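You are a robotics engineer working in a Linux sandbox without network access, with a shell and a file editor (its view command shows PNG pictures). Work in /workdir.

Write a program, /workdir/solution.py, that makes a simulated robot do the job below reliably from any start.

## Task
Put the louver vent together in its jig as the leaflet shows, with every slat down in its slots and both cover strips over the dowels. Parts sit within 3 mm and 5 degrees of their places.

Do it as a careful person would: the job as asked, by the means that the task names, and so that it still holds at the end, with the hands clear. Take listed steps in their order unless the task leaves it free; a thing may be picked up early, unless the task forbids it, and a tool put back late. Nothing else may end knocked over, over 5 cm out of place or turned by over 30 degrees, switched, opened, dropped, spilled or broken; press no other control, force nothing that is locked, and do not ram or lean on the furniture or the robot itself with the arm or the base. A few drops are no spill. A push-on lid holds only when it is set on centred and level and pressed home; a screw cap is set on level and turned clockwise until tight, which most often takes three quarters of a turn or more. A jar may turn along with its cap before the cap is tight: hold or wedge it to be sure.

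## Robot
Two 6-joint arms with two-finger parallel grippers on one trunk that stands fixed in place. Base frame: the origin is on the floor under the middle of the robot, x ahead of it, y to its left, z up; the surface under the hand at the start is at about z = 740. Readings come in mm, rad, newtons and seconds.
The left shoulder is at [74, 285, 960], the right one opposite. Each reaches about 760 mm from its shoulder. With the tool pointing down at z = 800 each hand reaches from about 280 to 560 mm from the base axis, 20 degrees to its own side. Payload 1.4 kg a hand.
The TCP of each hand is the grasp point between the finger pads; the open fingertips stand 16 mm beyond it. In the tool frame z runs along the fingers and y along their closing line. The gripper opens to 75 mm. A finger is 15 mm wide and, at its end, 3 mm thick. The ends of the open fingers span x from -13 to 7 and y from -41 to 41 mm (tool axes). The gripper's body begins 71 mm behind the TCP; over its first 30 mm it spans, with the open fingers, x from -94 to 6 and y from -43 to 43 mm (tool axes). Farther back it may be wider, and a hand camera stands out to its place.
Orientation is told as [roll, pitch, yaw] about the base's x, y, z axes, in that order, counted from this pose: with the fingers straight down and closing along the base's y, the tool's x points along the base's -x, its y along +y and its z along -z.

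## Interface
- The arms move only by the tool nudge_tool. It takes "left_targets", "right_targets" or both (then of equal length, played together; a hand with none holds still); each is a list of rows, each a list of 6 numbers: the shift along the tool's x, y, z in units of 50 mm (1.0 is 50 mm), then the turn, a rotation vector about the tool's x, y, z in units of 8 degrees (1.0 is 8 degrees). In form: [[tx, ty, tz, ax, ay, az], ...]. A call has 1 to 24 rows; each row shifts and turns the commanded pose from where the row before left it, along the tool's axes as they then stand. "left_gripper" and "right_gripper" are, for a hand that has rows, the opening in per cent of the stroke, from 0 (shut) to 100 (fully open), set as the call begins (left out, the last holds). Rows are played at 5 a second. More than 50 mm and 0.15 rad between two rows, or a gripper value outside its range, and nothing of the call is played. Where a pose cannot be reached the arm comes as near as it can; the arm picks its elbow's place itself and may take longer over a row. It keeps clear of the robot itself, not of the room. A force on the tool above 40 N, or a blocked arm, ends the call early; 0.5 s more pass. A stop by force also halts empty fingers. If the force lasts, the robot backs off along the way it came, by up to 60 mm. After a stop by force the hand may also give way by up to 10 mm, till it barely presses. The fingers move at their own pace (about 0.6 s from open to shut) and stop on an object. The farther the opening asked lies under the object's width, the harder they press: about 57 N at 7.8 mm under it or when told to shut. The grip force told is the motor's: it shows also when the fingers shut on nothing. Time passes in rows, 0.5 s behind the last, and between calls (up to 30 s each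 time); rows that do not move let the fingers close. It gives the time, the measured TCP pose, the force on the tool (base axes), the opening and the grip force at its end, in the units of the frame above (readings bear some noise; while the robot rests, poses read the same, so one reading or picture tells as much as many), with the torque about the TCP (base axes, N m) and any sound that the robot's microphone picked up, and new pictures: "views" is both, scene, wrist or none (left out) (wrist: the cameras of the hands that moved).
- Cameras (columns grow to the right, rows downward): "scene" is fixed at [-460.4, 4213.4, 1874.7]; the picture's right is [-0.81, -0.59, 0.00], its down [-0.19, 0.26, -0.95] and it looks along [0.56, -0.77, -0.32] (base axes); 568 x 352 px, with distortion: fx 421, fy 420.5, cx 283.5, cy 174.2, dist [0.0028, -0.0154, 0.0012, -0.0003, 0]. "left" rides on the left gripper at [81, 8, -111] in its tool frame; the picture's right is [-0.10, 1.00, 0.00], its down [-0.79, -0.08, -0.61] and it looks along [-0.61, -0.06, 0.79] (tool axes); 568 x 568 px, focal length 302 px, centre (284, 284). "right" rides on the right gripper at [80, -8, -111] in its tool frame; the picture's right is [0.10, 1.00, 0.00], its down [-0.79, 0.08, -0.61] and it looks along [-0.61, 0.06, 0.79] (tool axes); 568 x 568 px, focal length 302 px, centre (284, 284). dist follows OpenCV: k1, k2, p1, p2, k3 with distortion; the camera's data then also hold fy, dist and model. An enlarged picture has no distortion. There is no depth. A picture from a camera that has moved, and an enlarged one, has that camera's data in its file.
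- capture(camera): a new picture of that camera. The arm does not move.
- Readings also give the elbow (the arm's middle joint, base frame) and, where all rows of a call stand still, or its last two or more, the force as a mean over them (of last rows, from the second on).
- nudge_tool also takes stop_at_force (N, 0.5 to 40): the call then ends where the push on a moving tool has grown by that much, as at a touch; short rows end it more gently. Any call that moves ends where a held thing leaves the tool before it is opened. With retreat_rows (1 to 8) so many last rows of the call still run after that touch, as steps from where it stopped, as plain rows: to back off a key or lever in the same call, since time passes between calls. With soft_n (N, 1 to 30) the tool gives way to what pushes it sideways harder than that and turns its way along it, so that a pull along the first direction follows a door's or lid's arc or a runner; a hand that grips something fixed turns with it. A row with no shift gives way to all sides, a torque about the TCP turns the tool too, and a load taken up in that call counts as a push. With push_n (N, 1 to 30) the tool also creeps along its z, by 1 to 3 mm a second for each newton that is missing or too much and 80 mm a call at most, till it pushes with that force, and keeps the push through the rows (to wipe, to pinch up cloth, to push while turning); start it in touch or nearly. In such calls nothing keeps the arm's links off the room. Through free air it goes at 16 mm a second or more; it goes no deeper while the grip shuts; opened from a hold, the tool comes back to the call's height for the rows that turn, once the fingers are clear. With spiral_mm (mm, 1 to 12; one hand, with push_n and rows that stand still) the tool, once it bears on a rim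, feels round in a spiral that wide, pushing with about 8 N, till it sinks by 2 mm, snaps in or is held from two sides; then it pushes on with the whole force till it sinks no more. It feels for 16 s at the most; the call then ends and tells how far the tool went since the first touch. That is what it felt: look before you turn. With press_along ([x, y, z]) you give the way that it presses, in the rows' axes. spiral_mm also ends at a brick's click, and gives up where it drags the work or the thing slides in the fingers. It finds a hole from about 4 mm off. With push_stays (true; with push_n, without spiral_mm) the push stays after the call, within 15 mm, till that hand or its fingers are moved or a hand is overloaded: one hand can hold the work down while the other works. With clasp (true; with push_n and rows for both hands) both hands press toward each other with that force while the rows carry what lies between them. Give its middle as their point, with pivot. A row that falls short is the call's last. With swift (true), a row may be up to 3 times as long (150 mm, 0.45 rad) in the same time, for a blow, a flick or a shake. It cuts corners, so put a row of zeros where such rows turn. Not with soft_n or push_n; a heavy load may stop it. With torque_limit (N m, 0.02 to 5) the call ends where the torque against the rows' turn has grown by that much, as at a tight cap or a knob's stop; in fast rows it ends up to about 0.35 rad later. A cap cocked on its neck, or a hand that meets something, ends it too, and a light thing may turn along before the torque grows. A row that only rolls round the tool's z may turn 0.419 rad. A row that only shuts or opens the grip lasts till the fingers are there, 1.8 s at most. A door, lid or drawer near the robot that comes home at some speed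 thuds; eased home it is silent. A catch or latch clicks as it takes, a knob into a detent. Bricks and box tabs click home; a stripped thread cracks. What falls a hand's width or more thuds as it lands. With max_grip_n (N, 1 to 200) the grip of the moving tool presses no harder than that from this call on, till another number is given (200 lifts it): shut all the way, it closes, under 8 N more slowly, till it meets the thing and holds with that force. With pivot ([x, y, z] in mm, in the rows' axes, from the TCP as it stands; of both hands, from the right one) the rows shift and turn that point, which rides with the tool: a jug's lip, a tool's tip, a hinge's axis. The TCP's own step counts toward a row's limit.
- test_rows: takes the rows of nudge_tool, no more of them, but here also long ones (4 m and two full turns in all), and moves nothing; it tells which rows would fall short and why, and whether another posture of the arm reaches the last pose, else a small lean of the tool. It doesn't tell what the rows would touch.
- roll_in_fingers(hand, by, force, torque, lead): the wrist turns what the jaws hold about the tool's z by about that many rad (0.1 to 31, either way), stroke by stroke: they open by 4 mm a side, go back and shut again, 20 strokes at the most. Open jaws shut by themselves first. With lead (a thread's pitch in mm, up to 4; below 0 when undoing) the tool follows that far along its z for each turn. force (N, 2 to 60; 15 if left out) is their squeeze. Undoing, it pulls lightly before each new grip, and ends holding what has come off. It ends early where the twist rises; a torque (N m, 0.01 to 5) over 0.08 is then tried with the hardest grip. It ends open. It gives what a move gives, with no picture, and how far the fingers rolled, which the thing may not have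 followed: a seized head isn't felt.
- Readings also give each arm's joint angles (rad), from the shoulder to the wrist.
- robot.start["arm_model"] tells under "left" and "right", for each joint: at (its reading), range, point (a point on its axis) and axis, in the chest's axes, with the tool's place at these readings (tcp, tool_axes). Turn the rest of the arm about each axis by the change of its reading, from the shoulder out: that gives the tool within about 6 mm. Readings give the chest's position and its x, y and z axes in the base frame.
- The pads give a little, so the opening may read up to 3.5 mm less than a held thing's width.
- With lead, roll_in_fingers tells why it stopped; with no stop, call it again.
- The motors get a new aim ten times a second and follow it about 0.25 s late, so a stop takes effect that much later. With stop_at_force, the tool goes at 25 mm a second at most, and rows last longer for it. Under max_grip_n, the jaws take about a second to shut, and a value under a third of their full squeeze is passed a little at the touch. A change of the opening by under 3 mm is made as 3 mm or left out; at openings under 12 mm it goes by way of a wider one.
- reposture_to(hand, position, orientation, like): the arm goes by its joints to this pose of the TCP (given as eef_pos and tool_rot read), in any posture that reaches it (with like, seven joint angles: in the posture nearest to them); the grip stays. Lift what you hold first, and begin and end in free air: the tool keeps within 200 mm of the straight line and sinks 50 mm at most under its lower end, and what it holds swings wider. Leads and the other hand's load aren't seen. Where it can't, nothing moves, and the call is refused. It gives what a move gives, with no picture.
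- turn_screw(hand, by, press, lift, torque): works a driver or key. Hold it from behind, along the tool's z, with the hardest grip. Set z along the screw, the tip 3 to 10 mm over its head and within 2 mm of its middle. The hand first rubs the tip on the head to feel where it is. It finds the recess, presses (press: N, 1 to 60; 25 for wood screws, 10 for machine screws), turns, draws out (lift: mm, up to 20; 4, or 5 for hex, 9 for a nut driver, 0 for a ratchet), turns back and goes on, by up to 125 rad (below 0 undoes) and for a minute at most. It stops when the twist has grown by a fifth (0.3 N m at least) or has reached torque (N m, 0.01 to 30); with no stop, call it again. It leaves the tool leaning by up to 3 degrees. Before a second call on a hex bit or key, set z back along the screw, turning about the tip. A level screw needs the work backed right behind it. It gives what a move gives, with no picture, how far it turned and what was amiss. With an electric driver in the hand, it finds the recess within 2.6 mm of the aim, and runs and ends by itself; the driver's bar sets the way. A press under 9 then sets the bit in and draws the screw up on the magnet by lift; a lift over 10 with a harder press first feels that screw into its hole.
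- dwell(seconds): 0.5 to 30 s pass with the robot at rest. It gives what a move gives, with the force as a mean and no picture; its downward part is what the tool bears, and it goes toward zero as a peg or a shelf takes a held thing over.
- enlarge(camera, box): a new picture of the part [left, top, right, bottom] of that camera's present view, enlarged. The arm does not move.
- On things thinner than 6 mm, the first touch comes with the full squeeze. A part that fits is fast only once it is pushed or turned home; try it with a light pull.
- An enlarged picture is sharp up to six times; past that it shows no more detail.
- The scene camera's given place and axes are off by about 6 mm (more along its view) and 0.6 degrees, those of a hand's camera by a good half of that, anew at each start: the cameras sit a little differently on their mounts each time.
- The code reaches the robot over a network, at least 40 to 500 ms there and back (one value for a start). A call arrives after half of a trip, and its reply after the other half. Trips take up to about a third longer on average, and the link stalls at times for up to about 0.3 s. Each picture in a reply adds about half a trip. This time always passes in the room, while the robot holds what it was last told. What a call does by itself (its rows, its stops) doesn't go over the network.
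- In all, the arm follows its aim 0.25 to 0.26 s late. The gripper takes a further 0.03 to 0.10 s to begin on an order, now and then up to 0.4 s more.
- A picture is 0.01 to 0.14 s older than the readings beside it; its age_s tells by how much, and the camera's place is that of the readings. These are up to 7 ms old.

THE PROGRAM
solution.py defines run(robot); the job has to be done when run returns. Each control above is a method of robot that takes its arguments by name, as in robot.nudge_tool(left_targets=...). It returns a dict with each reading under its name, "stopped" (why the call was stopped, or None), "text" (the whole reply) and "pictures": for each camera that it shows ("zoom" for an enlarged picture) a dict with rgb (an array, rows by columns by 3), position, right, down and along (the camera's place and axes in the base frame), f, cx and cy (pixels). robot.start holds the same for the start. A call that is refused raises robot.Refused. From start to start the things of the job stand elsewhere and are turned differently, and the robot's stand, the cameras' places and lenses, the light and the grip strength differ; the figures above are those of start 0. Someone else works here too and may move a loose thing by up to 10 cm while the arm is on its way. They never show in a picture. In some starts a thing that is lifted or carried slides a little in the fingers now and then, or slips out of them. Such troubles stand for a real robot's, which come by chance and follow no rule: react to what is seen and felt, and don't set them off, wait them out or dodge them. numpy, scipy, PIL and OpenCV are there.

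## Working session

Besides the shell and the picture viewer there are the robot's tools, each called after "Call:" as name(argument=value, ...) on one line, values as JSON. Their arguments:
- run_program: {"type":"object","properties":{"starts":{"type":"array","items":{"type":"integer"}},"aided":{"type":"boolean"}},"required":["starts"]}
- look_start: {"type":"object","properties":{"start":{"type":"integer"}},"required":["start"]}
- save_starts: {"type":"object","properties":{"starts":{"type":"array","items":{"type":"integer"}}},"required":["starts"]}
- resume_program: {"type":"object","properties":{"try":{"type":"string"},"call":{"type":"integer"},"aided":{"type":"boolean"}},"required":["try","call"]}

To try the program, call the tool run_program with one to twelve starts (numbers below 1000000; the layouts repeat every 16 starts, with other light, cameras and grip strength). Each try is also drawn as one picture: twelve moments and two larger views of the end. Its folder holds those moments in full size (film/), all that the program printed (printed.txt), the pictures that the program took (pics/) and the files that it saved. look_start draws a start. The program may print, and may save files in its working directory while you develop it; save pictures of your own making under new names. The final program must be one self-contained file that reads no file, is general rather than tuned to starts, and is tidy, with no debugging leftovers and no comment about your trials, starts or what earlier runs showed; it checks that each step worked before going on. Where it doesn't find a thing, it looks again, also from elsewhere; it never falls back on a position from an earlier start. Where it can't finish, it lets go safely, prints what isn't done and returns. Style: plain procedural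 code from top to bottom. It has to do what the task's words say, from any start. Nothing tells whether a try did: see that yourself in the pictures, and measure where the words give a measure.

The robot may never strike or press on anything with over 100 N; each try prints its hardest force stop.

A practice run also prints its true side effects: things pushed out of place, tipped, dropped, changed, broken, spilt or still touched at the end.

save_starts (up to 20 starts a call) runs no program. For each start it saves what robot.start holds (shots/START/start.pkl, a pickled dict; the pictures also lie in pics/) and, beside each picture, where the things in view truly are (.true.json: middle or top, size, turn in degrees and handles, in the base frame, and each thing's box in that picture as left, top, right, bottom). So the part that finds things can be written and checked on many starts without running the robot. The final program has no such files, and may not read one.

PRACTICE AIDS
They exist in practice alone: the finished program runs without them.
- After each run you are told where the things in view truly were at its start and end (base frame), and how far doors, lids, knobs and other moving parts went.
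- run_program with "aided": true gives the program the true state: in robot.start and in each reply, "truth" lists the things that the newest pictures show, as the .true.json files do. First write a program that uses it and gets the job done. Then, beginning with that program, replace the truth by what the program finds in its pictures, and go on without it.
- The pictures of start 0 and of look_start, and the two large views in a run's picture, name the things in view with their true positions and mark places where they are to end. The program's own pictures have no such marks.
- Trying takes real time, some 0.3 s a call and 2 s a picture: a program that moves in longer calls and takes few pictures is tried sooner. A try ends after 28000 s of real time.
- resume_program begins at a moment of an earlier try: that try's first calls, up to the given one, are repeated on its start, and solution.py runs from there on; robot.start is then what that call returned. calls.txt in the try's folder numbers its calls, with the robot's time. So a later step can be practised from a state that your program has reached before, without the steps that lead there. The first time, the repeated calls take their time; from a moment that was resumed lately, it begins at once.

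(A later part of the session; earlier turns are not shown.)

```bash
cd /workdir; cat src/g_grasps.py src/f_views.py
```

```text
# ---------------------------------------------------------------- grasps and seats
# A grasp is the tool's pose in the part's frame. A seat's frame lies where the part's middle is to
# end, x along the part, y outward and z against the way in.

# Per kind: how deep the fingertips go, the off-centre distance that costs one point, the hover height.
HANDLING = {'near stile': (22, 50, 32), 'far stile': (22, 50, 32), 'rail': (22, 50, 42), 'strip': (20, 65, 36),
            'slat': (12, 45, 62), 'dowel': (14, 30, 55)}
EXTRA_LEG = 7.0
DOWEL_PUSHES = (4, 9, 14, 18, 22, 25, 28, 30, 32, 33, 33, 33)    # N, one after the other till it is home
GIVE = 0.25    # mm per N by which the hand gives way unread


def symmetries(kind):
    if kind == 'dowel':
        roll, flip = grid(np.arange(0, 360, 15), (0, 180))
        return spin(x=roll) @ spin(z=flip)
    count = {'rail': 2, 'strip': 4, 'slat': 4}.get(kind, 1)
    return spin([0, 0, 180, 0], [0, 0, 0, 180], [0, 180, 0, 0])[:count]


def grasps(kind):
    """The grasps that differ by more than a symmetry, with their widths and costs."""
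    depth, lever, _ = HANDLING[kind]
    x, y, z = MODEL[kind]['half']
    if kind == 'dowel':
        pitch = np.r_[np.arange(-60, 61, 15), np.tile([-105, -90, -75, 75, 90, 105], 2)]
        offset = np.r_[np.full(9, x - depth / 2), np.repeat([x - 11, 0], 6)]
        pad = np.where(np.abs(pitch) > 70, 12, 16 - depth / 2)
        G = shift(offset) @ spin(y=pitch - 90) @ shift(1, 0, -pad)
        return G, np.full(len(G), 2 * y), np.minimum((pitch / 30) ** 2, 5)
    rolls = (0, 90) if len(symmetries(kind)) == 4 else (0, 90, 180, 270)
    flips = (0, 180) if len(symmetries(kind)) == 1 else (0,)
    roll, flip, offset, pitch = grid(rolls, flips, np.linspace(12 - x, x - 12, 15), (-45, -35, -24, -12, 0, 12, 24, 35))
    across, high = np.where(roll % 180, z, y), np.where(roll % 180, y, z)
    tips = high - np.minimum(depth, 2 * high - np.minimum(high / 2.4, 2.5)) + 7.7 * np.abs(np.sin(np.radians(pitch)))
    G = spin(x=roll) @ shift(offset, 0, tips) @ spin(z=flip) @ spin(y=180 + pitch) @ shift(0.7, 0, -16)
    return G, 2 * across, (offset / lever) ** 2 + (pitch / 35) ** 2 + 2.0 * (roll != 0)


def list_seats():
    """The seats in the jig's frame, in the leaflet's order, each with the points of others that it hangs on."""
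    seats = {}

    def seat(title, kind, F, anchors=(), fit=np.eye(4)):
        anchors = [(seats[other], np.array(point, float)) for other, *point in anchors]
        seats[title] = dict(title=title, kind=kind, frame=shift(z=BOARD) @ F, fit=fit, anchors=anchors,
                            name=None, leg=None)

    x, y = HOLE
    depths, sides = (('far', x), ('near', -x)), (('left', y), ('right', -y))
    for depth, X in depths:
        seat(depth + ' stile', depth + ' stile', shift(X, 0, 19) @ spin(z=-90 * np.sign(X)), fit=spin(z=180 * (X < 0)))
    for side, Y in sides:
        seat(side + ' rail', 'rail', shift(0, Y, 19) @ spin(z=180 * (Y < 0)),
             [(d + ' stile', X, Y, 30) for d, X in depths])
    for (side, Y), (depth, X) in itertools.product(sides, depths):
        seat(f'{depth} {side} dowel', 'dowel', shift(X, Y, 29), [(side + ' rail', X, Y, 50)], spin(y=-90))
    sunk = (19 - SLOT_FLOOR - 3 * np.sin(np.radians(SLANT))) / np.cos(np.radians(SLANT)) - 18
    for k, top in enumerate(SLOT_TOPS):
        seat(f'slat {k + 1} from the left', 'slat', shift(0, -top, 38) @ spin(x=SLANT) @ shift(0, -0.4, -sunk),
             [(d + ' stile', X, -top, 50) for d, X in depths])
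    for depth, X in depths:
        seat(depth + ' strip', 'strip', shift(X, 0, 44) @ spin(z=-90 * np.sign(X)),
             [(f'{depth} {side} dowel', X, Y, 68) for side, Y in sides])
    return list(seats.values())


def seat_frame(seat):
    """A seat's frame in the room, moved with the parts that it hangs on."""
    F = seat['frame']
    moves = [put(NODE[other['name']]['T'] @ inv(other['frame'] @ other['fit']), [point])[0] - point
             for other, point in seat['anchors']]
    if moves:
        F = shift(*np.mean(moves, 0)[:2]) @ F
    if len(moves) == 2:
        span = seat['anchors'][1][1] - seat['anchors'][0][1]
        F = frame(F[:3, 3], turn(UP * np.cross(span, moves[1] - moves[0])[2] / (span @ span)) @ F[:3, :3])
    return pose('jig') @ F


def leans(kind):
    """How a part may stand off its seat when it is let go, and what that costs."""
    if kind == 'slat':
        return shift(z=np.array([1.5, 10, 18, 26])), np.array([0, 1, 2, 3])
    strip, (_, y, z) = kind == 'strip', MODEL[kind]['half']
    roll = np.array({'dowel': [0], 'rail': [0, -3, -6]}.get(kind, [0, -3, 3, -6, 6, -9, 9] + [-12, 12] * strip))
    lift = y * np.abs(np.sin(np.radians(roll))) + np.interp(np.abs(roll), (6, 9, 12), (0, 6.3, 8.5)) * strip
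    return shift(z=lift - z) @ spin(x=roll) @ shift(z=z), np.abs(roll) / 2.5 + (np.abs(roll) > 6) * strip


def way_out(name):
    """The way in which a part is lifted: up, or a standing slat along its slots. None for a part in a hand."""
    z = pose(name)[:3, 2]
    if NODE[name]['parent'] in HANDS:
        return None
    return z * np.sign(z[2]) if NODE[name]['kind'] == 'slat' and abs(z[2]) > 0.6 else UP


def back_off(T, mm, way=UP):
    """A tool pose drawn back along a way in the room or, with None, along the fingers."""
    return T @ shift(z=-mm) if way is None else frame(mm * way) @ T


def reach_cost(hand, *tools):
    room = np.min([solve(hand, T)[1] for T in tools], 0)
    return np.where(room > 0, 2 * np.exp(-np.maximum(room, 0) / 8), np.inf)


def best_holds(hand, tools, away, costs, widths, spares, room):
    """For each grasp (first axis) its cheapest variant that the arm reaches with free open fingers."""
    best, variant, opening = np.full(len(tools), np.inf), np.zeros(len(tools), int), np.zeros(len(tools))
    g, v = np.nonzero(costs < np.inf)
    costs = costs[g, v] + reach_cost(hand, tools[g, v], away[g, v])
    queue = np.argsort(costs)
    for _ in range(12):
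        queue = queue[costs[queue] < np.minimum(best[g[queue]], best.min() + 10)]
        batch, queue = queue[:150], queue[150:]
        for width, (spare, extra) in itertools.product(np.unique(widths[g[batch]]), spares):
            k = batch[(widths[g[batch]] == width) & (costs[batch] + extra < best[g[batch]])]
            wide = min(width + spare, STROKE)
            a = solve(hand, np.array([tools[g[k], v[k]], away[g[k], v[k]]]))[0]
            for n, free in zip(k, room(balls(hand, a, wide)).min(0)):
                total = costs[n] + extra + max(3.5 - free, 0)
                if free > 0.2 and total < best[g[n]]:
                    best[g[n]], variant[g[n]], opening[g[n]] = total, v[n], wide
    return best, variant, opening


def ways_to_take(hand, name, G, widths, costs):
    """Per grasp: the cost, the tool's pose in the part's frame before the fingers shut, and the opening.

    What lies far off may be taken askew: it comes square to the pads as they shut."""
    kind, T, aloft = NODE[name]['kind'], pose(name), NODE[name]['parent'] in HANDS
    rolls, yaws = [0, -8, 8, -16, 16, -23, 23, -30, 30], [0, -14, 14, -28, 28]
    if aloft or kind == 'dowel':
        rolls, yaws = [0], [0] if aloft or abs(T[2, 0]) > 0.5 else yaws + [-42, 42]
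    elif kind == 'slat':
        rolls, yaws = [0, -4, 4, -8, 8, -12, 12, -16, 16, -20, 20], [0]
    s, roll, yaw = grid(np.arange(len(symmetries(kind))), rolls, yaws)
    tools = T @ symmetries(kind)[s] @ G[:, None]
    costs = np.where(aloft | (tools[..., 2, 2] < -0.3), costs[:, None] + np.abs(roll) / 5.5 + np.abs(yaw) / 8, np.inf)
    pads = frame(put(tools, [(-3, 0, 8)])[..., 0, :]) @ spin(z=np.degrees(np.arctan2(T[1, 0], T[0, 0])))
    tools = pads @ shift(z=np.abs(roll) / 7) @ spin(z=yaw) @ spin(x=roll) @ inv(pads) @ tools
    bodies, others = obstacles(), present_balls(OTHER[hand], False)

    def room(arms):
        free = clearance(arms, bodies)
        return np.minimum(free - 25, clearance(arms, [(T, kind)], others)) if aloft else free

    spares = ((20, 0), (28, 0.2), (37, 0.4), (13, 0.8), (7, 2.5))
    cost, v, opening = best_holds(hand, tools, back_off(tools, 35, way_out(name)), costs, widths, spares, room)
    return cost, inv(T) @ tools[np.arange(len(G)), v], opening


def ways_to_seat(hand, name, seat, G, widths, costs):
    """Per grasp: the cost, the part's pose in the seat's frame as it is let go, and the opening."""
    kind, F = NODE[name]['kind'], seat_frame(seat)
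    M, extra = leans(kind)
    m, s = grid(np.arange(len(M)), np.arange(len(symmetries(kind))))
    parts = M[m] @ seat['fit'] @ symmetries(kind)[s]
    tools = F @ parts @ G[:, None]
    away = F @ shift(z=HANDLING[kind][2] - 12 - M[m, 2, 3]) @ parts @ G[:, None]
    costs = np.where(tools[..., 2, 2] < -0.2, costs[:, None] + extra[m], np.inf)
    if kind == 'dowel':
        costs = costs + (aims(hand, tools, -DOWEL_PUSHES[-1] * UP)[1] / 0.62) ** 4
    bodies, spares = obstacles([name]), ((16, 0), (9, 0.4))
    cost, v, opening = best_holds(hand, tools, away, costs, widths, spares, lambda arms: clearance(arms, bodies))
    return cost, parts[v], opening


def self_clear(kind, G):
    """True where the hand's body and camera keep clear of the part that it holds."""
    body = np.concatenate([put(G, PALM_BALLS[:, :3]), np.tile(PALM_BALLS[:, 3:], (len(G), 1, 1))], -1)
    return clearance(body + (0, 0, 2000, 0), [(shift(z=2000), kind)]) > 3


def find_stopover(name, G, widths, giver, before, taker, after, aloft):
    """A leg to a place on the table or in the air from which a second grasp gets the part to its seat."""
    rng, kind, count = JOB['rng'], NODE[name]['kind'], 30000
    S, bodies, way = symmetries(kind), obstacles([name]), None if aloft else UP
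    i, j = (rng.choice(len(G), count, p=unit(np.exp((c.min() - c) / 6)) ** 2) for c in (before, after))
    if aloft:
        T = frame(rng.uniform((240, -160, 850), (520, 160, 930), (count, 3)), Rotation.random(count, rng).as_matrix())
    else:
        height = TABLE + MODEL[kind]['half'][2]
        places = vacant(name, rng.uniform((220, -450, 0), (680, 450, 360), (count, 3)), height)
        T, i, j = level_pose(places, height), i[:len(places)], j[:len(places)]
    gives, takes = T @ G[i], T @ S[rng.integers(len(S), size=len(T))] @ G[j]
    costs = before[i] + after[j] + reach_cost(giver, gives, back_off(gives, 45, way))
    outline = corners(MODEL[kind]['half'] * (not aloft))
    k = np.flatnonzero((costs < np.inf) & (over_bench(put(T, outline)).min(1) > (40 if aloft else -5)))
    costs = costs[k] + reach_cost(taker, takes[k], back_off(takes[k], 45, way))
    costs += EXTRA_LEG + aloft + np.linalg.norm(T[k, :3, 3] - pose(name)[:3, 3], axis=1) / 250
    if aloft:
        rough = np.vstack([PALM_BALLS[6::3], (0, 0, 8, 9), (-30, 0, -30, 25)])
        giving, taking = put(gives[k], rough[:, :3]), put(takes[k], rough[:, :3])
        apart = np.linalg.norm(giving[:, :, None] - taking[:, None], axis=-1)
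        costs[(apart - rough[:, 3] - rough[:, 3:]).min((1, 2)) < 15] = np.inf
    for cost, n in zip(np.sort(costs[costs < np.inf])[:200], k[np.argsort(costs)]):
        giving = balls(giver, solve(giver, gives[n])[0], widths[i[n]] + 16)
        taking = balls(taker, solve(taker, takes[n])[0], widths[j[n]] + 20)
        hover = shift(z=16 * (not aloft)) @ gives[n]
        loaded = balls(giver, solve(giver, hover)[0], widths[i[n]], (kind, inv(G[i[n]])))
        if (clearance(loaded, bodies) > (30 if aloft else 15)
                and clearance(np.vstack([giving, taking]), bodies) > (30 if aloft else 2)
                and (not aloft or clearance(taking, [], giving) > 8)):
            return [dict(cost=cost, hand=giver, grasp=i[n], stopover=T[n], aloft=aloft)]
    return []


def plan_leg(name, seat):
    """The next leg of a part's way to its seat: which hand takes it how, and where it goes. None if there is none."""
    kind, holder = NODE[name]['kind'], NODE[name]['parent']
    G, widths, costs = grasps(kind)
    costs = np.where(self_clear(kind, G), costs + JOB['rng'].uniform(0, len(JOB['setbacks']), len(G)), np.inf)
    if holder in HANDS:
        G = np.vstack([G, [inv(NODE[name]['T'])]])
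        widths, costs = np.r_[widths, ARM[holder]['width']], np.r_[costs, np.inf]
    takes, puts, legs = {}, {}, []
    for hand in HANDS:
        own = np.where(np.arange(len(G)) == len(G) - 1, 0, np.inf)
        takes[hand] = (own,) if hand == holder else ways_to_take(hand, name, G, widths, costs + 5 * (holder in HANDS))
        puts[hand] = ways_to_seat(hand, name, seat, G, widths, takes[hand][0])
        misses = ARM[hand]['misses'] if hand == holder else 0
        legs.append(dict(cost=puts[hand][0].min() + misses ** 2, hand=hand, grasp=puts[hand][0].argmin()))
    if min(leg['cost'] for leg in legs) > EXTRA_LEG + 2:
        after = {hand: ways_to_seat(hand, name, seat, G, widths, costs)[0] for hand in HANDS}
        for giver, taker, aloft in itertools.product(HANDS, HANDS, (True, False)):
            least = takes[giver][0].min() + after[taker].min() + EXTRA_LEG
            possible = giver != taker if aloft else kind not in ('slat', 'dowel')
            if possible and least < min(leg['cost'] for leg in legs):
                legs += find_stopover(name, G, widths, giver, takes[giver][0], taker, after[taker], aloft)
    leg = min(legs, key=lambda leg: leg['cost'])
    if np.isinf(leg['cost']):
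        return None
    hand, g = leg['hand'], leg['grasp']
    leg.update(name=name, grasp=G[g], width=widths[g], part=puts[hand][1][g], release=puts[hand][2][g])
    if hand != holder:
        leg.update(approach=takes[hand][1][g], opening=takes[hand][2][g])
    return leg


# ---------------------------------------------------------------- looking

SURVEY = {    # tool positions and their roll, pitch and yaw in degrees; together they show the whole bench
    'left': [(310, 100, 960, 0, 0, 0), (450, 130, 935, 0, -5, -10), (420, 170, 940, 0, 10, 55),
             (440, 330, 950, 0, 5, -65), (450, 380, 940, 0, 5, 60), (390, 470, 940, 0, 0, 20),
             (310, 420, 965, 0, 5, 0)],
    'right': [(310, -30, 950, 0, -3, 20), (430, -150, 935, 0, 5, 85), (440, -380, 940, 0, 10, 75),
              (480, -260, 935, 0, -5, 0), (415, -300, 940, 0, 10, -55), (285, -270, 960, 0, 10, 0)]}


def take_view(hand):
    take_reading(JOB['robot'].dwell(seconds=0.5))
    return make_view(hand, JOB['robot'].capture(camera=hand)['pictures'][hand])


def close_view(view, points):
    """The same view enlarged round these points, where that gains much."""
    seen = put(inv(pose(view['hand'] + ' camera')), points)
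    pixels, size = project(view, seen[in_picture(view, seen)]), len(view['log'])
    side = max(np.ptp(pixels, axis=0).max() + 50, size / 4) if len(pixels) else size
    if side > 0.6 * size:
        return []
    corner = np.clip((pixels.min(0) + pixels.max(0) - side) / 2, 0, size - side).astype(int)
    reply = JOB['robot'].enlarge(camera=view['hand'], box=[*corner.tolist(), *(corner + int(side)).tolist()])
    return [make_view(view['hand'], reply['pictures']['zoom'])]


def marks(name, T=None):
    """Some points on the edges of a thing, in the room."""
    edges = MODEL[NODE[name]['kind']]['edges']
    return put(pose(name) if T is None else T, edges[::len(edges) // 40 + 1, :3])


def choose_view(hand, targets, axes, shun=()):
    """The free tool pose that best shows these sets of points, across the axes and away from the shunned places."""
    rng, count, mount = JOB['rng'], 12000, NODE[hand + ' camera']['T']
    everything = np.vstack(targets)
    middle = (everything.min(0) + everything.max(0)) / 2
    C = (frame(middle) @ spin(z=rng.uniform(-180, 180, count)) @ spin(x=rng.uniform(115, 180, count))
         @ spin(z=rng.normal(0, 25, count)) @ shift(z=-rng.uniform(170, 520, count))
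         @ spin(rng.uniform(-30, 0, count), rng.normal(0, 12, count)))
    a, room = solve(hand, C @ inv(mount))
    a = np.vstack([ARM[hand]['angles'], a[room > 2]])
    T = true_pose(hand, a)[0]
    C, lens = T @ mount, dict(f=302, centre=284, log=range(568), horizon=0.25)
    seen = [put(inv(C), points) for points in targets]
    inside = [in_picture(lens, points, 25) for points in seen]
    score = np.mean([2 * np.log(shown.mean(1) + 0.05) - np.log(np.maximum(np.linalg.norm(points, axis=2).mean(1), 220))
                     for points, shown in zip(seen, inside)], 0)
    score -= np.linalg.norm((a - a[0]) * JOINT_MM, axis=1) / 5000
    score += np.log(1.1 - (unit(C[:, :3, 3] - middle) @ np.transpose(axes)) ** 2).sum(1) / 2
    for eye in shun:
        score -= np.exp(-np.linalg.norm(C[:, :3, 3] - eye, axis=1) / 120)
    ranked, free, others = np.argsort(-score), [], present_balls(OTHER[hand])
    while len(ranked) and len(free) < 120:
        batch, ranked = ranked[:300], ranked[300:]
        arms = balls(hand, a[batch], ARM[hand]['width'])
        free.extend(batch[(clearance(arms, obstacles()) > 28) & (clearance(arms, [], others) > 35)
                          & (clearance(arms, []) > headroom())])
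    if not free:
        raise Setback('there is no free view')
    bodies = bodies_in_room(hand, own=False) + [(frame(ball[:3]), 'link', 0) for ball in others[2:13]]
    cuts = np.cumsum([len(points) for points in targets])[:-1]
    for k in free:
        clear = np.split(~hidden(C[k, :3, 3], everything, bodies + hand_bodies(T[k], 0, True)), cuts)
        score[k] += np.mean([2 * np.log((open_ & shown[k]).mean() + 0.05) for open_, shown in zip(clear, inside)])
    return T[max(free, key=lambda k: score[k])]


def view_of(hand, targets, axes, shun=()):
    go(hand, choose_view(hand, targets, axes, shun), 0)
    return take_view(hand)


def neighbours(name, view):
    """Fit what lies round a thing, which fixes the camera's place."""
    names = [n for n in things() if n not in (name, 'leaflet', 'comb', 'block')]
    register(view, [n for n in names if NODE[n]['kind'] != 'dowel' and NODE[n]['parent'] not in HANDS])
    measure_all(view, names)


def survey_views(hand, stray=0):
    """Views from the survey's poses, or from poses that stray from them. One that is not free is left out."""
    views = []
    for x, y, z, *turns in SURVEY[hand]:
        T = frame((x, y, z), Rotation.from_euler('xyz', turns, degrees=True).as_matrix()) @ spin(y=180)
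        T = within_reach(hand, T @ twist(stray * JOB['rng'].uniform(-1, 1, 6) * spread((35, 35, 10), (8, 8, 20))))
        if clearance(balls(hand, solve(hand, T)[0], STROKE), obstacles()) > 25:
            with contextlib.suppress(Setback):
                go(hand, T, 0)
                views.append(take_view(hand))
    return views


def outline_bench():
    JOB['bench'] = ConvexHull(np.vstack([marks(name) for name in things()])[:, :2]).equations


def survey():
    """Look over the whole bench with both hands and find the things; look again for any that is missing."""
    views = {hand: survey_views(hand) for hand in HANDS}
    for hand in HANDS:
        if not any(map(sight_jig, views[hand])):
            take_reading(JOB['robot'].dwell(seconds=0.5))
            views[hand] = survey_views(hand, 1)
            if not any(map(sight_jig, views[hand])):
                raise DeadEnd('the jig was not found')
    views = views['left'] + views['right']
    for view in views:
        measure_all(view)
    list_things()
    stiles = ['near stile', 'far stile']
    wanted = (['comb'], stiles, stiles, ['strip 1'], ['strip 2'], ['rail 1'], ['rail 2'], ['block'], ['leaflet'])
    for again in (False, True, True):
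        if again and not all(known(name) for name in NODE):
            take_reading(JOB['robot'].dwell(seconds=0.5))
            for view in [view for hand in HANDS for view in survey_views(hand, 1)]:
                neighbours(None, view)
                views.append(view)
        for names in wanted:
            find([name for name in names if not known(name)], views, 0.35)
    outline_bench()
    take_reading(JOB['robot'].dwell(seconds=0.5))


def search(name):
    """Look for a lost thing round its last place, from several sides, and then all over the bench."""
    kind, last, views, eyes = NODE[name]['kind'], pose(name)[:3, 3], [], []
    area = triple(*grid(*np.linspace(-1, 1, 5)[None].repeat(2, 0), 0)) * (MODEL[kind]['half'][0] / 2 + 90)
    area = area + (*last[:2], TABLE + 50)
    hands = sorted((h for h in HANDS if not ARM[h]['holds']), key=lambda h: np.linalg.norm(ARM[h]['base'] - last))
    methods = [level_guesses] * (kind not in ('slat', 'dowel')) + [fallen_guesses] * (kind in HANDLING)
    for count, least in enumerate((None, 0.62, 0.55, 0.5, 0.42)):
        if count < 4:
            hand = hands[-(count == 3)]
            fresh = [view_of(hand, [area], np.eye(3)[:2], eyes)]
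            eyes.append(pose(hand + ' camera')[:3, 3])
        else:
            fresh = [view for hand in hands for view in survey_views(hand, 1)]
        for view in fresh:
            neighbours(name, view)
        views += fresh
        found = least and find([name], views, least, methods)
        take_reading(JOB['robot'].dwell(seconds=0.5))
        if found:
            return outline_bench()
    if kind in HANDLING or not JOB['missed']:
        raise DeadEnd(f'the {name} was not found')
    NODE[name]['known'] = True    # a holder that is nowhere else stands where it stood; the part has left it
    lose(JOB['missed'][-1])
```

```bash
cd /workdir; cat src/e_motion.py; sed -n 1,213p src/a_head.py
```

```text
# ---------------------------------------------------------------- keeping clear
# An arm is a set of balls, rows of centre and radius, and what it holds is a set of points.

JOINT_MM = np.array([450, 400, 300, 200, 170, 130])    # about how far each joint moves the hand per rad
LINK = 48.0                                            # radius of the arm's links


def finger_balls(width):
    rows = []
    for z in (14.5, 10, 5, -1, -8, -16, -25, -35, -46):
        back, thick = (np.interp(-z, -FINGER[:, 0], FINGER[:, k]) for k in (1, 2))
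        r = max(thick, 3) / 2
        for x in np.linspace(back + r, FINGER_FRONT - r, 4):
            rows += [(x, side * (width / 2 + r), z, r) for side in (-1, 1)]
    return np.array(rows)


def balls(hand, a, width, load=None):
    """The arm's balls in the room at the joint readings a; load is a kind and its pose in the hand."""
    T, points, axes = true_pose(hand, a)
    own = [finger_balls(width), PALM_BALLS]
    if load:
        edges = MODEL[load[0]]['edges']
        own.append(np.pad(put(load[1], edges[::len(edges) // 90 + 1, :3]), ((0, 0), (0, 1))))
    own = np.vstack(own)
    shoulder, elbow, bend, wrist = (points[..., k, :] for k in (1, 2, 3, 4))
    links = [p + t * (q - p) for p, q in ((shoulder, elbow), (elbow, bend)) for t in np.linspace(0, 1, 5)]
    links += [wrist + t * axes[..., 4, :] for t in (-45, 0, 45)]
    centres = np.concatenate([np.stack(links, -2), put(T, own[:, :3])], -2)
    radii = np.broadcast_to(np.r_[np.full(len(links), LINK), own[:, 3]], centres.shape[:-1])
    return np.concatenate([centres, radii[..., None]], -1)


def load_of(hand):
    name = ARM[hand]['holds']
    return (NODE[name]['kind'], NODE[name]['T']) if name else None


def present_balls(hand, loaded=True):
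    return balls(hand, ARM[hand]['angles'], ARM[hand]['width'], load_of(hand) if loaded else None)


def obstacles(but=()):
    names = [n for n in things() if n not in but and NODE[n]['parent'] not in HANDS]
    return [(pose(n), NODE[n]['kind']) for n in names] + [(np.eye(4), 'mast')]


def clearance(arm, bodies, others=None):
    """The least distance of each set of balls from the table, the bodies and the other arm's balls."""
    flat = arm.reshape(-1, 4)
    least = flat[:, 2] - TABLE
    for T, kind in bodies:
        model = MODEL[kind]
        local = (flat[:, :3] - T[:3, 3]) @ T[:3, :3]
        x, y, z = (np.abs(local) - model['half']).T
        near = np.flatnonzero(np.maximum(np.maximum(x, y), z) - flat[:, 3] < 45)
        planes = model['solids'].transpose(1, 0, 2)
        outside = (planes[..., :3] @ local[near].T + planes[..., 3:]).max(0).min(0)
        least[near] = np.minimum(least[near], outside)
    if others is not None:
        middle, extent = others[:, :3].mean(0), np.ptp(others[:, :3], axis=0)
        near = np.flatnonzero((np.abs(flat[:, :3] - middle) < extent + 160).all(1))
        wary = np.where((flat[near, 3:] == LINK) | (others[:, 3] == LINK), 20 + JOB['shyness'], 3)
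        least[near] = np.minimum(least[near], (cdist(flat[near, :3], others[:, :3]) - others[:, 3] - wary).min(1))
    return (least - flat[:, 3]).reshape(arm.shape[:-1]).min(-1)


def point_clearance(points, bodies):
    return clearance(np.concatenate([points, 0 * points[..., :1]], -1), bodies)


def headroom():
    """How high an arm keeps over the table on its way; higher while a thing may lie anywhere."""
    return 50 if all(known(name) for name in NODE) else 85


def over_bench(points):
    """How far points lie inside the part of the bench on which the things were found."""
    return -(points[..., :2] @ JOB['bench'][:, :2].T + JOB['bench'][:, 2]).max(-1)


def postures_between(hand, start, goal, wide, count=300):
    """Random postures near the way between two; in half of them the tool keeps the tilt of the nearer end."""
    rng = JOB['rng']
    along = np.clip(rng.uniform(-0.25, 1.25, (count, 1)), 0, 1)
    T, end = (true_pose(hand, start + t * (goal - start))[0] for t in (along, np.round(along)))
    M = T @ inv(end)
    yaw = np.degrees(np.arctan2(M[:, 1, 0] - M[:, 0, 1], M[:, 0, 0] + M[:, 1, 1]))
    T[::2, :3, :3] = (spin(z=yaw) @ end)[::2, :3, :3]
    T[:, :3, 3] += rng.normal((0, 0, 50), 45, (count, 3)) * (wide, wide, min(wide + 0.3, 1.3))
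    a, room = solve(hand, T @ spin(*rng.normal(0, (6, 6, 12), (count, 3)).T * wide))
    return a[room > 0]


def find_path(hand, goal, width, margin):
    """Joint readings to pass through on a free way to the goal, or None."""
    start = ARM[hand]['angles']
    bodies, others, load = obstacles(), present_balls(OTHER[hand]), load_of(hand)

    def distances(a):
        arms = balls(hand, a, width, load)
        apart = [clearance(arms, bodies, others), clearance(arms, []) - headroom(), own_room(hand, a) + margin - 5]
        if load:
            apart += [over_bench((true_pose(hand, a)[0] @ load[1])[:, :3, 3]),
                      clearance(arms[:, arms[0, :, 3] == 0], [(np.eye(4), 'beam')])]
        return np.array(apart).T

    def spare(a):
        """Near the two ends of the way the arm may be as close to things, and as low, as it is there."""
        from_ends = np.linalg.norm((a[:, None] - (start, goal)) * JOINT_MM, axis=2)
        return (distances(a) - np.minimum((at_ends - 3 + from_ends[..., None] / 7).min(1), margin)).min(1)

    def free(a, b):
        return spare(np.linspace(a, b, int(np.linalg.norm((a - b) * JOINT_MM) / 18) + 3)).min() > 0

    nodes = np.array([start, goal])
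    at_ends = distances(nodes)
    if free(start, goal):
        return nodes
    for wide in (0.4, 1, 1.6, 2.5):
        nodes = np.vstack([nodes, postures_between(hand, start, goal, wide)])
        room = spare(nodes)
        nodes, room = nodes[room > 0], np.minimum(room[room > 0], 25)
        apart = cdist(nodes * JOINT_MM, nodes * JOINT_MM) + 1
        height = np.maximum(true_pose(hand, nodes)[0][:, 2, 3] - TABLE - 100, 0)
        costs = apart * (1 + apart / (4 * (room + room[:, None]) + 120) + (height + height[:, None]) / 300)
        checked = np.zeros(costs.shape, bool)
        for _ in range(60):
            before, way = dijkstra(costs, indices=1, return_predecessors=True)[1], [0]
            while way[-1] > 1 or len(way) == 1:
                way.append(before[way[-1]])
            if way[-1] < 0:
                break
            for i, j in zip(way, way[1:]):
                if not checked[i, j] and not free(nodes[i], nodes[j]):
                    costs[i, j] = costs[j, i] = 0
                checked[i, j] = True
            if costs[way[:-1], way[1:]].all():
                for k in way[1:-1]:
                    if free(nodes[way[way.index(k) - 1]], nodes[way[way.index(k) + 1]]):
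                        way.remove(k)
                return nodes[way]
    return None


# ---------------------------------------------------------------- moving
# The joints are soft and stick. A wobble that dies away leaves them in the middle of their
# friction, and what then remains between command and reading is kept as the arm's bias.

class Setback(Exception):
    """A step did not work out; the part is looked at and planned for afresh."""


class DeadEnd(Exception):
    """The job cannot go on."""


PADS = shift(-3, 0, 8)
WOBBLE = np.radians([0.6, 1, -1.3, 1, 0.9, 0.9])    # at each joint, a good deal more than its friction holds


def command_for(hand, a):
    T, bias = forward(hand, a)[0], ARM[hand]['bias']
    return frame(T[..., :3, 3] + bias[:3], turn(bias[3:]) @ T[..., :3, :3])


def within_range(hand, a, spare):
    low = ARM[hand]['low'].copy()
    low[2] = 0.1 + spare
    return np.clip(a, low + spare, ARM[hand]['high'] - spare)


def within_reach(hand, T):
    return true_pose(hand, within_range(hand, solve(hand, T)[0], 0.08))[0]


def play(hand, commands, width=None, **options):
    """Send poses to an arm, each drawn back to within its reach. False if it did not get through."""
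    arm = ARM[hand]
    commands = forward(hand, within_range(hand, angles(hand, np.array(commands))[0], 0.02))[0]
    if width is not None:
        options[hand + '_gripper'] = float(np.clip(100 * width / STROKE, 0, 100))
    while len(commands):
        rows = []
        while len(commands) and len(rows) < 24:
            row = untwist(inv(arm['command']) @ commands[0]) / spread(50, 8)
            size = max(np.linalg.norm(row[:3]), np.linalg.norm(row[3:]), 0.98) / 0.98
            rows.append((row / size).tolist())
            arm['command'] = arm['command'] @ twist(row / size * spread(50, 8))
            arm['trail'].append(arm['command'])
            commands = commands[int(size == 1):]
        reply = JOB['robot'].nudge_tool(**{hand + '_targets': rows}, **options)
        take_reading(reply)
        if reply['stopped'] or 'out of reach' in reply['text']:
            reached = np.argmin([np.dot(gap(T, arm['read']), (1, 3)) for T in arm['trail'][-len(rows):]])
            del arm['trail'][reached - len(rows):]
            arm.update(command=arm['read'], jammed=any(part in reply['text'] for part in ("robot's body", 'other arm')))
            JOB['shyness'] += 3 * arm['jammed']
            return False
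    return True


def back_out(hand):
    """Take an arm that has come too near the robot itself a little way back along the way it came."""
    arm, way = ARM[hand], [ARM[hand]['command']]
    while arm['trail'] and np.dot(gap(way[-1], arm['read']), (1, 3)) < 50:
        way.append(arm['trail'].pop())
    arm['jammed'] = False
    play(hand, way[1:] + way[-1:] * 2)


def between(A, B, mm):
    """Poses along the straight way from A to B, at most mm apart at a hand's length from the tool."""
    far, degrees = gap(A, B)
    count = int(max(far, 3 * degrees) / mm) + 1
    return A @ twist(untwist(inv(A) @ B) * np.arange(1, count + 1)[:, None] / count)


def aims(hand, T, push):
    """Joint aims so far beyond the true pose T that the pads press there with this force, and the
    strain of it: from 1 on the robot would call the arm blocked or keep it from its own body."""
    a = solve(hand, T)[0]
    there, points, axes = forward(hand, a)
    beyond = (np.cross((T @ PADS)[..., None, :3, 3] - points, push) * axes).sum(-1) / 1000 / STIFFNESS
    far = np.linalg.norm((forward(hand, a + beyond)[0] - there)[..., :3, 3], axis=-1)
    near = np.minimum(own_room(hand, a), 0) - own_room(hand, a + beyond)
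    return a + beyond, np.max([far / 215, np.abs(beyond).max(-1) / 0.36, 1 + near / 30], 0)


def glide(hand, poses, mm=10, jiggle=0, shake=0, push=(0, 0, 0)):
    """Take the tool straight through true poses by mm a row, jiggling on the way and wobbling at the end.

    With push, the pads press with that force on the way, or with as much of it as the arm can give."""
    commands = [ARM[hand]['command']]
    for T in poses:
        options = (aims(hand, T, np.multiply(push, share)) for share in np.linspace(1, 0, 21))
        a = next(a for a, strain in options if strain <= 1)
        commands.extend(between(commands[-1], command_for(hand, a), mm))
    fading = np.linspace(max(shake, jiggle), 0, 2 + int(11 * max(shake, jiggle)))
    sizes = np.r_[np.full(len(commands) - 1, jiggle), fading]
    a = angles(hand, np.array(commands[1:] + commands[-1:] * len(fading)))[0]
    if not play(hand, forward(hand, a + np.outer(sizes * (-1) ** np.arange(len(a)), WOBBLE))[0]):
        raise Setback('the arm was stopped')


def settle(hand, T, mm=10, within=1.0):
    """Bring the tool to rest at a true pose in free air."""
    arm, before = ARM[hand], ARM[hand]['bias']
    for count in range(4):
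        glide(hand, [T], mm, shake=1)
        turned = Rotation.from_matrix(arm['command'][:3, :3] @ arm['read'][:3, :3].T).as_rotvec()
        bias = np.r_[(arm['command'] - arm['read'])[:3, 3], turned]
        arm['bias'] = arm['bias'] + (bias - arm['bias']) * (0.6 if count else 1)
        far, degrees = gap(pose(hand), T)
        if far < within * (1 + count / 4) and degrees < 0.4 * within:
            return
    if far > 4 + 2 * within:
        arm['bias'] = before
        raise Setback('the hand did not get to its place')


def set_grip(hand, width):
    play(hand, [ARM[hand]['command']] * 5, width)


def park(hand):
    """Fold an arm and swing it out to its side, as far as there is room."""
    swing = np.array([60, 45, 30, 10, 80]) * np.sign(ARM[hand]['base'][1])
    T = frame(ARM[hand]['base'] + 965 * UP) @ spin(z=swing) @ shift(x=235) @ spin(y=185)
    T = T[np.argmax(clearance(balls(hand, solve(hand, T)[0], STROKE, load_of(hand)), obstacles()) > 30)]
    if gap(pose(hand), T)[0] > 30:
        go(hand, T, first=False)


def go(hand, T, width=None, first=True):
    """Take the tool through free air to a true pose. An empty arm that is in the way makes room."""
    arm, other = ARM[hand], OTHER[hand]
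    if arm['jammed']:
        back_out(hand)
    goal = solve(hand, within_reach(hand, T))[0]
    widest = max(arm['width'], width or 0)
    crowded = clearance(balls(hand, goal, widest, load_of(hand)), [], present_balls(other)) < 30
    can_park = first and not ARM[other]['holds']
    way = None if crowded and can_park else find_path(hand, goal, widest, 20)
    if way is None and can_park:
        park(other)
        return go(hand, T, width, False)
    way = find_path(hand, goal, widest, 10) if way is None else way
    if way is None:
        raise Setback('there is no free way')
    along = np.r_[0, np.cumsum(np.linalg.norm(np.diff(way, axis=0) * JOINT_MM, axis=1) + 1e-6)]
    count = int(along[-1] / (20 if arm['holds'] else 28)) + 4
    pace = np.minimum(np.minimum(np.arange(count), np.arange(count)[::-1]) + 1, 4)
    stations = np.cumsum(pace) / pace.sum() * along[-1]
    a = np.array([np.interp(stations, along, column) for column in way.T]).T
    if not play(hand, command_for(hand, np.vstack([a, a[-1:], a[-1:]])), width):
        raise Setback('the arm was stopped')
"""Put the louver vent together in its jig.

The hand cameras measure everything. Edge models of the parts are fitted to each picture, and one
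Kalman filter holds the poses of the parts together with the errors of both arms. Grasps, views and
paths are chosen from the arm model. Lengths are in mm, poses are 4 x 4 matrices in the base frame.
"""
import contextlib
import itertools

import cv2
import numpy as np
from scipy.ndimage import gaussian_filter1d
from scipy.sparse.csgraph import dijkstra
from scipy.spatial import ConvexHull
from scipy.spatial.distance import cdist
from scipy.spatial.transform import Rotation

HANDS = ('left', 'right')
OTHER = {'left': 'right', 'right': 'left'}
TABLE = 740.0
STROKE = 75.0
UP = np.array([0.0, 0.0, 1.0])

JOB = {}      # the robot, the filter's covariance and the random generator
ARM = {}      # per hand: its build, its errors, its last reading and its command
NODE = {}     # per frame in the filter: its parent, its pose there and its place in the covariance
MODEL = {}    # per kind of thing: edges, solids and size


# ---------------------------------------------------------------- poses

def unit(v):
    v = np.asarray(v, float)
    return v / np.maximum(np.linalg.norm(v, axis=-1, keepdims=True), 1e-12)


def turn(v):
    v = np.asarray(v, float)
    return Rotation.from_rotvec(v.reshape(-1, 3)).as_matrix().reshape(v.shape + (3,))


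def frame(p=(0, 0, 0), R=np.eye(3)):
    p, R = np.asarray(p, float), np.asarray(R, float)
    T = np.zeros(np.broadcast_shapes(p.shape[:-1], R.shape[:-2]) + (4, 4))
    T[..., :3, :3], T[..., :3, 3], T[..., 3, 3] = R, p, 1
    return T


def triple(x, y, z):
    return np.stack(np.broadcast_arrays(x, y, z), -1).astype(float)


def shift(x=0, y=0, z=0):
    return frame(triple(x, y, z))


def spin(x=0, y=0, z=0):
    """A pure turn by a rotation vector in degrees."""
    return frame(R=turn(np.radians(triple(x, y, z))))


def inv(T):
    R = np.swapaxes(T[..., :3, :3], -1, -2)
    return frame(-(R @ T[..., :3, 3:])[..., 0], R)


def put(T, points):
    return np.asarray(points, float) @ np.swapaxes(T[..., :3, :3], -1, -2) + T[..., None, :3, 3]


def twist(d):
    return frame(d[..., :3], turn(d[..., 3:]))


def untwist(T):
    return np.r_[T[:3, 3], Rotation.from_matrix(T[:3, :3]).as_rotvec()]


def adjoint(T):
    R = T[:3, :3]
    return np.block([[R, np.cross(T[:3, 3], R.T).T], [np.zeros((3, 3)), R]])


def gap(A, B):
    """Distance in mm and angle in degrees between two poses."""
    d = untwist(inv(A) @ B)
    return np.linalg.norm(d[:3]), np.degrees(np.linalg.norm(d[3:]))


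def spread(mm, degrees):
    return np.r_[np.broadcast_to(mm, 3), np.radians(np.broadcast_to(degrees, 3))]


def grid(*axes):
    return [g.ravel() for g in np.meshgrid(*axes, indexing='ij')]


# ---------------------------------------------------------------- arm model

# Balls round the hand, as rows of centre and radius in the tool frame: palm, wrist, camera and fingers.
PALM_BALLS = np.array([(x, y, -78, 34) for x in (-68, -44, -20) for y in (-30, 30)]
                      + [(-44, 0, -120, 52), (25, 0, -122, 24), (58, 0, -122, 24), (86, 0, -120, 28)], float)
OWN_BALLS = np.vstack([PALM_BALLS[[0, 1, 4, 5, 6]], (86, 0, -124, 38), (-10, 0, -10, 38)])
TRUNK_EDGE = (137, 866)                           # x and z of the trunk's upper front edge
STIFFNESS = np.array([80, 80, 80, 10, 10, 10])    # N m per rad


def learn_arm(start, hand):
    """Read the link lengths and joint ranges from the robot's own description."""
    told = start['arm_model'][hand]
    used = [0, 1, 3, 4, 5, 6]
    points = np.array(told['point'])[used] + start['chest position']
    axes = unit(np.array(told['axis'])[used])
    T = frame(np.add(told['tcp'], start['chest position']),
              Rotation.from_matrix(np.array(told['tool_axes']).T).as_matrix())
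    wrist = points[5] + axes[5] * ((points[4] - points[5]) @ axes[5])
    arm = ARM[hand] = dict(
        base=points[0] * [1, 1, 0],
        shoulder=(np.linalg.norm(points[1, :2] - points[0, :2]), points[1, 2]),
        links=np.linalg.norm(np.diff(np.vstack([points[1:4], wrist]), axis=0), axis=1),
        wrist=put(inv(T), [wrist])[0], errors=np.zeros(12), holds=None, trail=[], jammed=False)
    at = angles(hand, T)[0]
    sign = np.sign((forward(hand, at)[2] * axes).sum(1))
    ends = at[:, None] + sign[:, None] * (np.array(told['range'])[used] - np.array(told['at'])[used, None])
    arm['low'], arm['high'] = ends.min(1), ends.max(1)


def angles(hand, T):
    """Joint angles for tool poses, and by how many mm the arm could still stretch."""
    arm = ARM[hand]
    upper, fore, last = arm['links']
    x, y, z = T[..., :3, 0], T[..., :3, 1], T[..., :3, 2]
    wrist = T[..., :3, 3] + T[..., :3, :3] @ arm['wrist'] - arm['base']
    out = unit(wrist * [1, 1, 0])
    side = np.cross(UP, out)
    lean = np.arcsin(np.clip((z * side).sum(-1), -1, 1))
    dip = np.pi / 2 - np.arctan2((z * out).sum(-1), -z[..., 2])
    r = (wrist * out).sum(-1) - arm['shoulder'][0] - last * np.cos(dip)
    h = wrist[..., 2] - arm['shoulder'][1] + last * np.sin(dip)
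    span = np.hypot(r, h)
    bend = np.arccos(np.clip((span ** 2 - upper ** 2 - fore ** 2) / (2 * upper * fore), -1, 1))
    lift = -np.arctan2(h, r) - np.arctan2(fore * np.sin(bend), upper + fore * np.cos(bend))
    roll = np.arctan2((x * side).sum(-1), (y * side).sum(-1))
    a = np.stack([np.arctan2(out[..., 1], out[..., 0]), lift, bend, dip - lift - bend, lean, roll], -1)
    return a, upper + fore - span


def forward(hand, a):
    """Tool pose, a point on each joint's axis and those axes, for joint angles."""
    arm = ARM[hand]
    out = triple(np.cos(a[..., 0]), np.sin(a[..., 0]), 0)
    side = np.cross(UP, out)
    points = [arm['base'] + 0 * out, arm['base'] + out * arm['shoulder'][0] + UP * arm['shoulder'][1]]
    for k, length in enumerate(arm['links']):
        dip = a[..., 1:k + 2].sum(-1, keepdims=True)
        link = out * np.cos(dip) - UP * np.sin(dip)
        points.append(points[-1] + length * link)
    lean, roll = a[..., 4:5], a[..., 5:6]
    z = link * np.cos(lean) + side * np.sin(lean)
    across = side * np.cos(lean) - link * np.sin(lean)
    y = across * np.cos(roll) - np.cross(across, z) * np.sin(roll)
    R = np.stack([np.cross(y, z), y, z], -1)
    axes = np.stack([UP + 0 * out, side, side, side, np.cross(link, side), z], -2)
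    return frame(points[-1] - R @ arm['wrist'], R), np.stack(points + points[-1:], -2), axes


def weight_torques(hand, a):
    """Rough torque of the arm's own weight on each joint, in N m."""
    T, points, axes = forward(hand, a)
    centres = [(points[..., k, :] + points[..., k + 1, :]) / 2 for k in (1, 2, 3, 4)]
    centres.append(put(T, [(-25, 0, -85)])[..., 0, :])
    torques = np.zeros(a.shape)
    for k, (centre, kg) in enumerate(zip(centres, (1.3, 1.0, 0.45, 0.4, 0.75))):
        moment = np.cross(centre[..., None, :] - points, -UP * kg * 0.00981)
        torques[..., :k + 2] += (moment * axes).sum(-1)[..., :k + 2]
    return torques


def joint_errors(hand, a):
    errors = ARM[hand]['errors']
    return errors[:6] + errors[6:] * weight_torques(hand, a)


def true_pose(hand, a):
    """Where the tool truly is when the joints read a; also the joints' points and axes."""
    base = NODE[hand + ' base']['T']
    T, points, axes = forward(hand, a + joint_errors(hand, a))
    return base @ T @ NODE[hand + ' play']['T'], put(base, points), axes @ base[:3, :3].T


def own_room(hand, a):
    """How far a hand stays from where the robot would stop it for its trunk or the arm's own shoulder."""
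    T, points, _ = forward(hand, a)
    centres, radii = put(T, OWN_BALLS[:, :3]), OWN_BALLS[:, 3]
    trunk, wrist = (np.linalg.norm(np.maximum(p[..., ::2] - TRUNK_EDGE, 0), axis=-1)
                    for p in (centres, points[..., 3:5, :]))
    out = centres - points[..., 1:2, :]
    upper = unit(points[..., 2:3, :] - points[..., 1:2, :])
    arm = np.linalg.norm(out - upper * np.maximum((out * upper).sum(-1, keepdims=True), 0), axis=-1) - 42
    foot = np.linalg.norm(np.maximum(np.abs(centres - ARM[hand]['base']) - UP * 960, 0), axis=-1) - 56
    return np.minimum((np.min([trunk, arm, foot], 0) - radii).min(-1), wrist.min(-1) - 80) - JOB['shyness']


def solve(hand, T):
    """The joint readings that truly put the tool at T, and the room left to the arm's limits."""
    arm = ARM[hand]
    a, stretch = angles(hand, inv(NODE[hand + ' base']['T']) @ T @ inv(NODE[hand + ' play']['T']))
    a = a - joint_errors(hand, a)
    upper, fore = arm['links'][:2]
    span = np.sqrt(upper ** 2 + fore ** 2 + 2 * upper * fore * np.cos(np.maximum(a[..., 2], 0)))
    limits = 100 * np.minimum(a - arm['low'], arm['high'] - a)[..., [0, 1, 3, 4, 5]].min(-1) - 6
    folded = 100 * (arm['high'][2] - a[..., 2]) - 10
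    return a, np.min([stretch - 5, upper + fore - span - 5, limits, folded, own_room(hand, a) - 2], 0)
```

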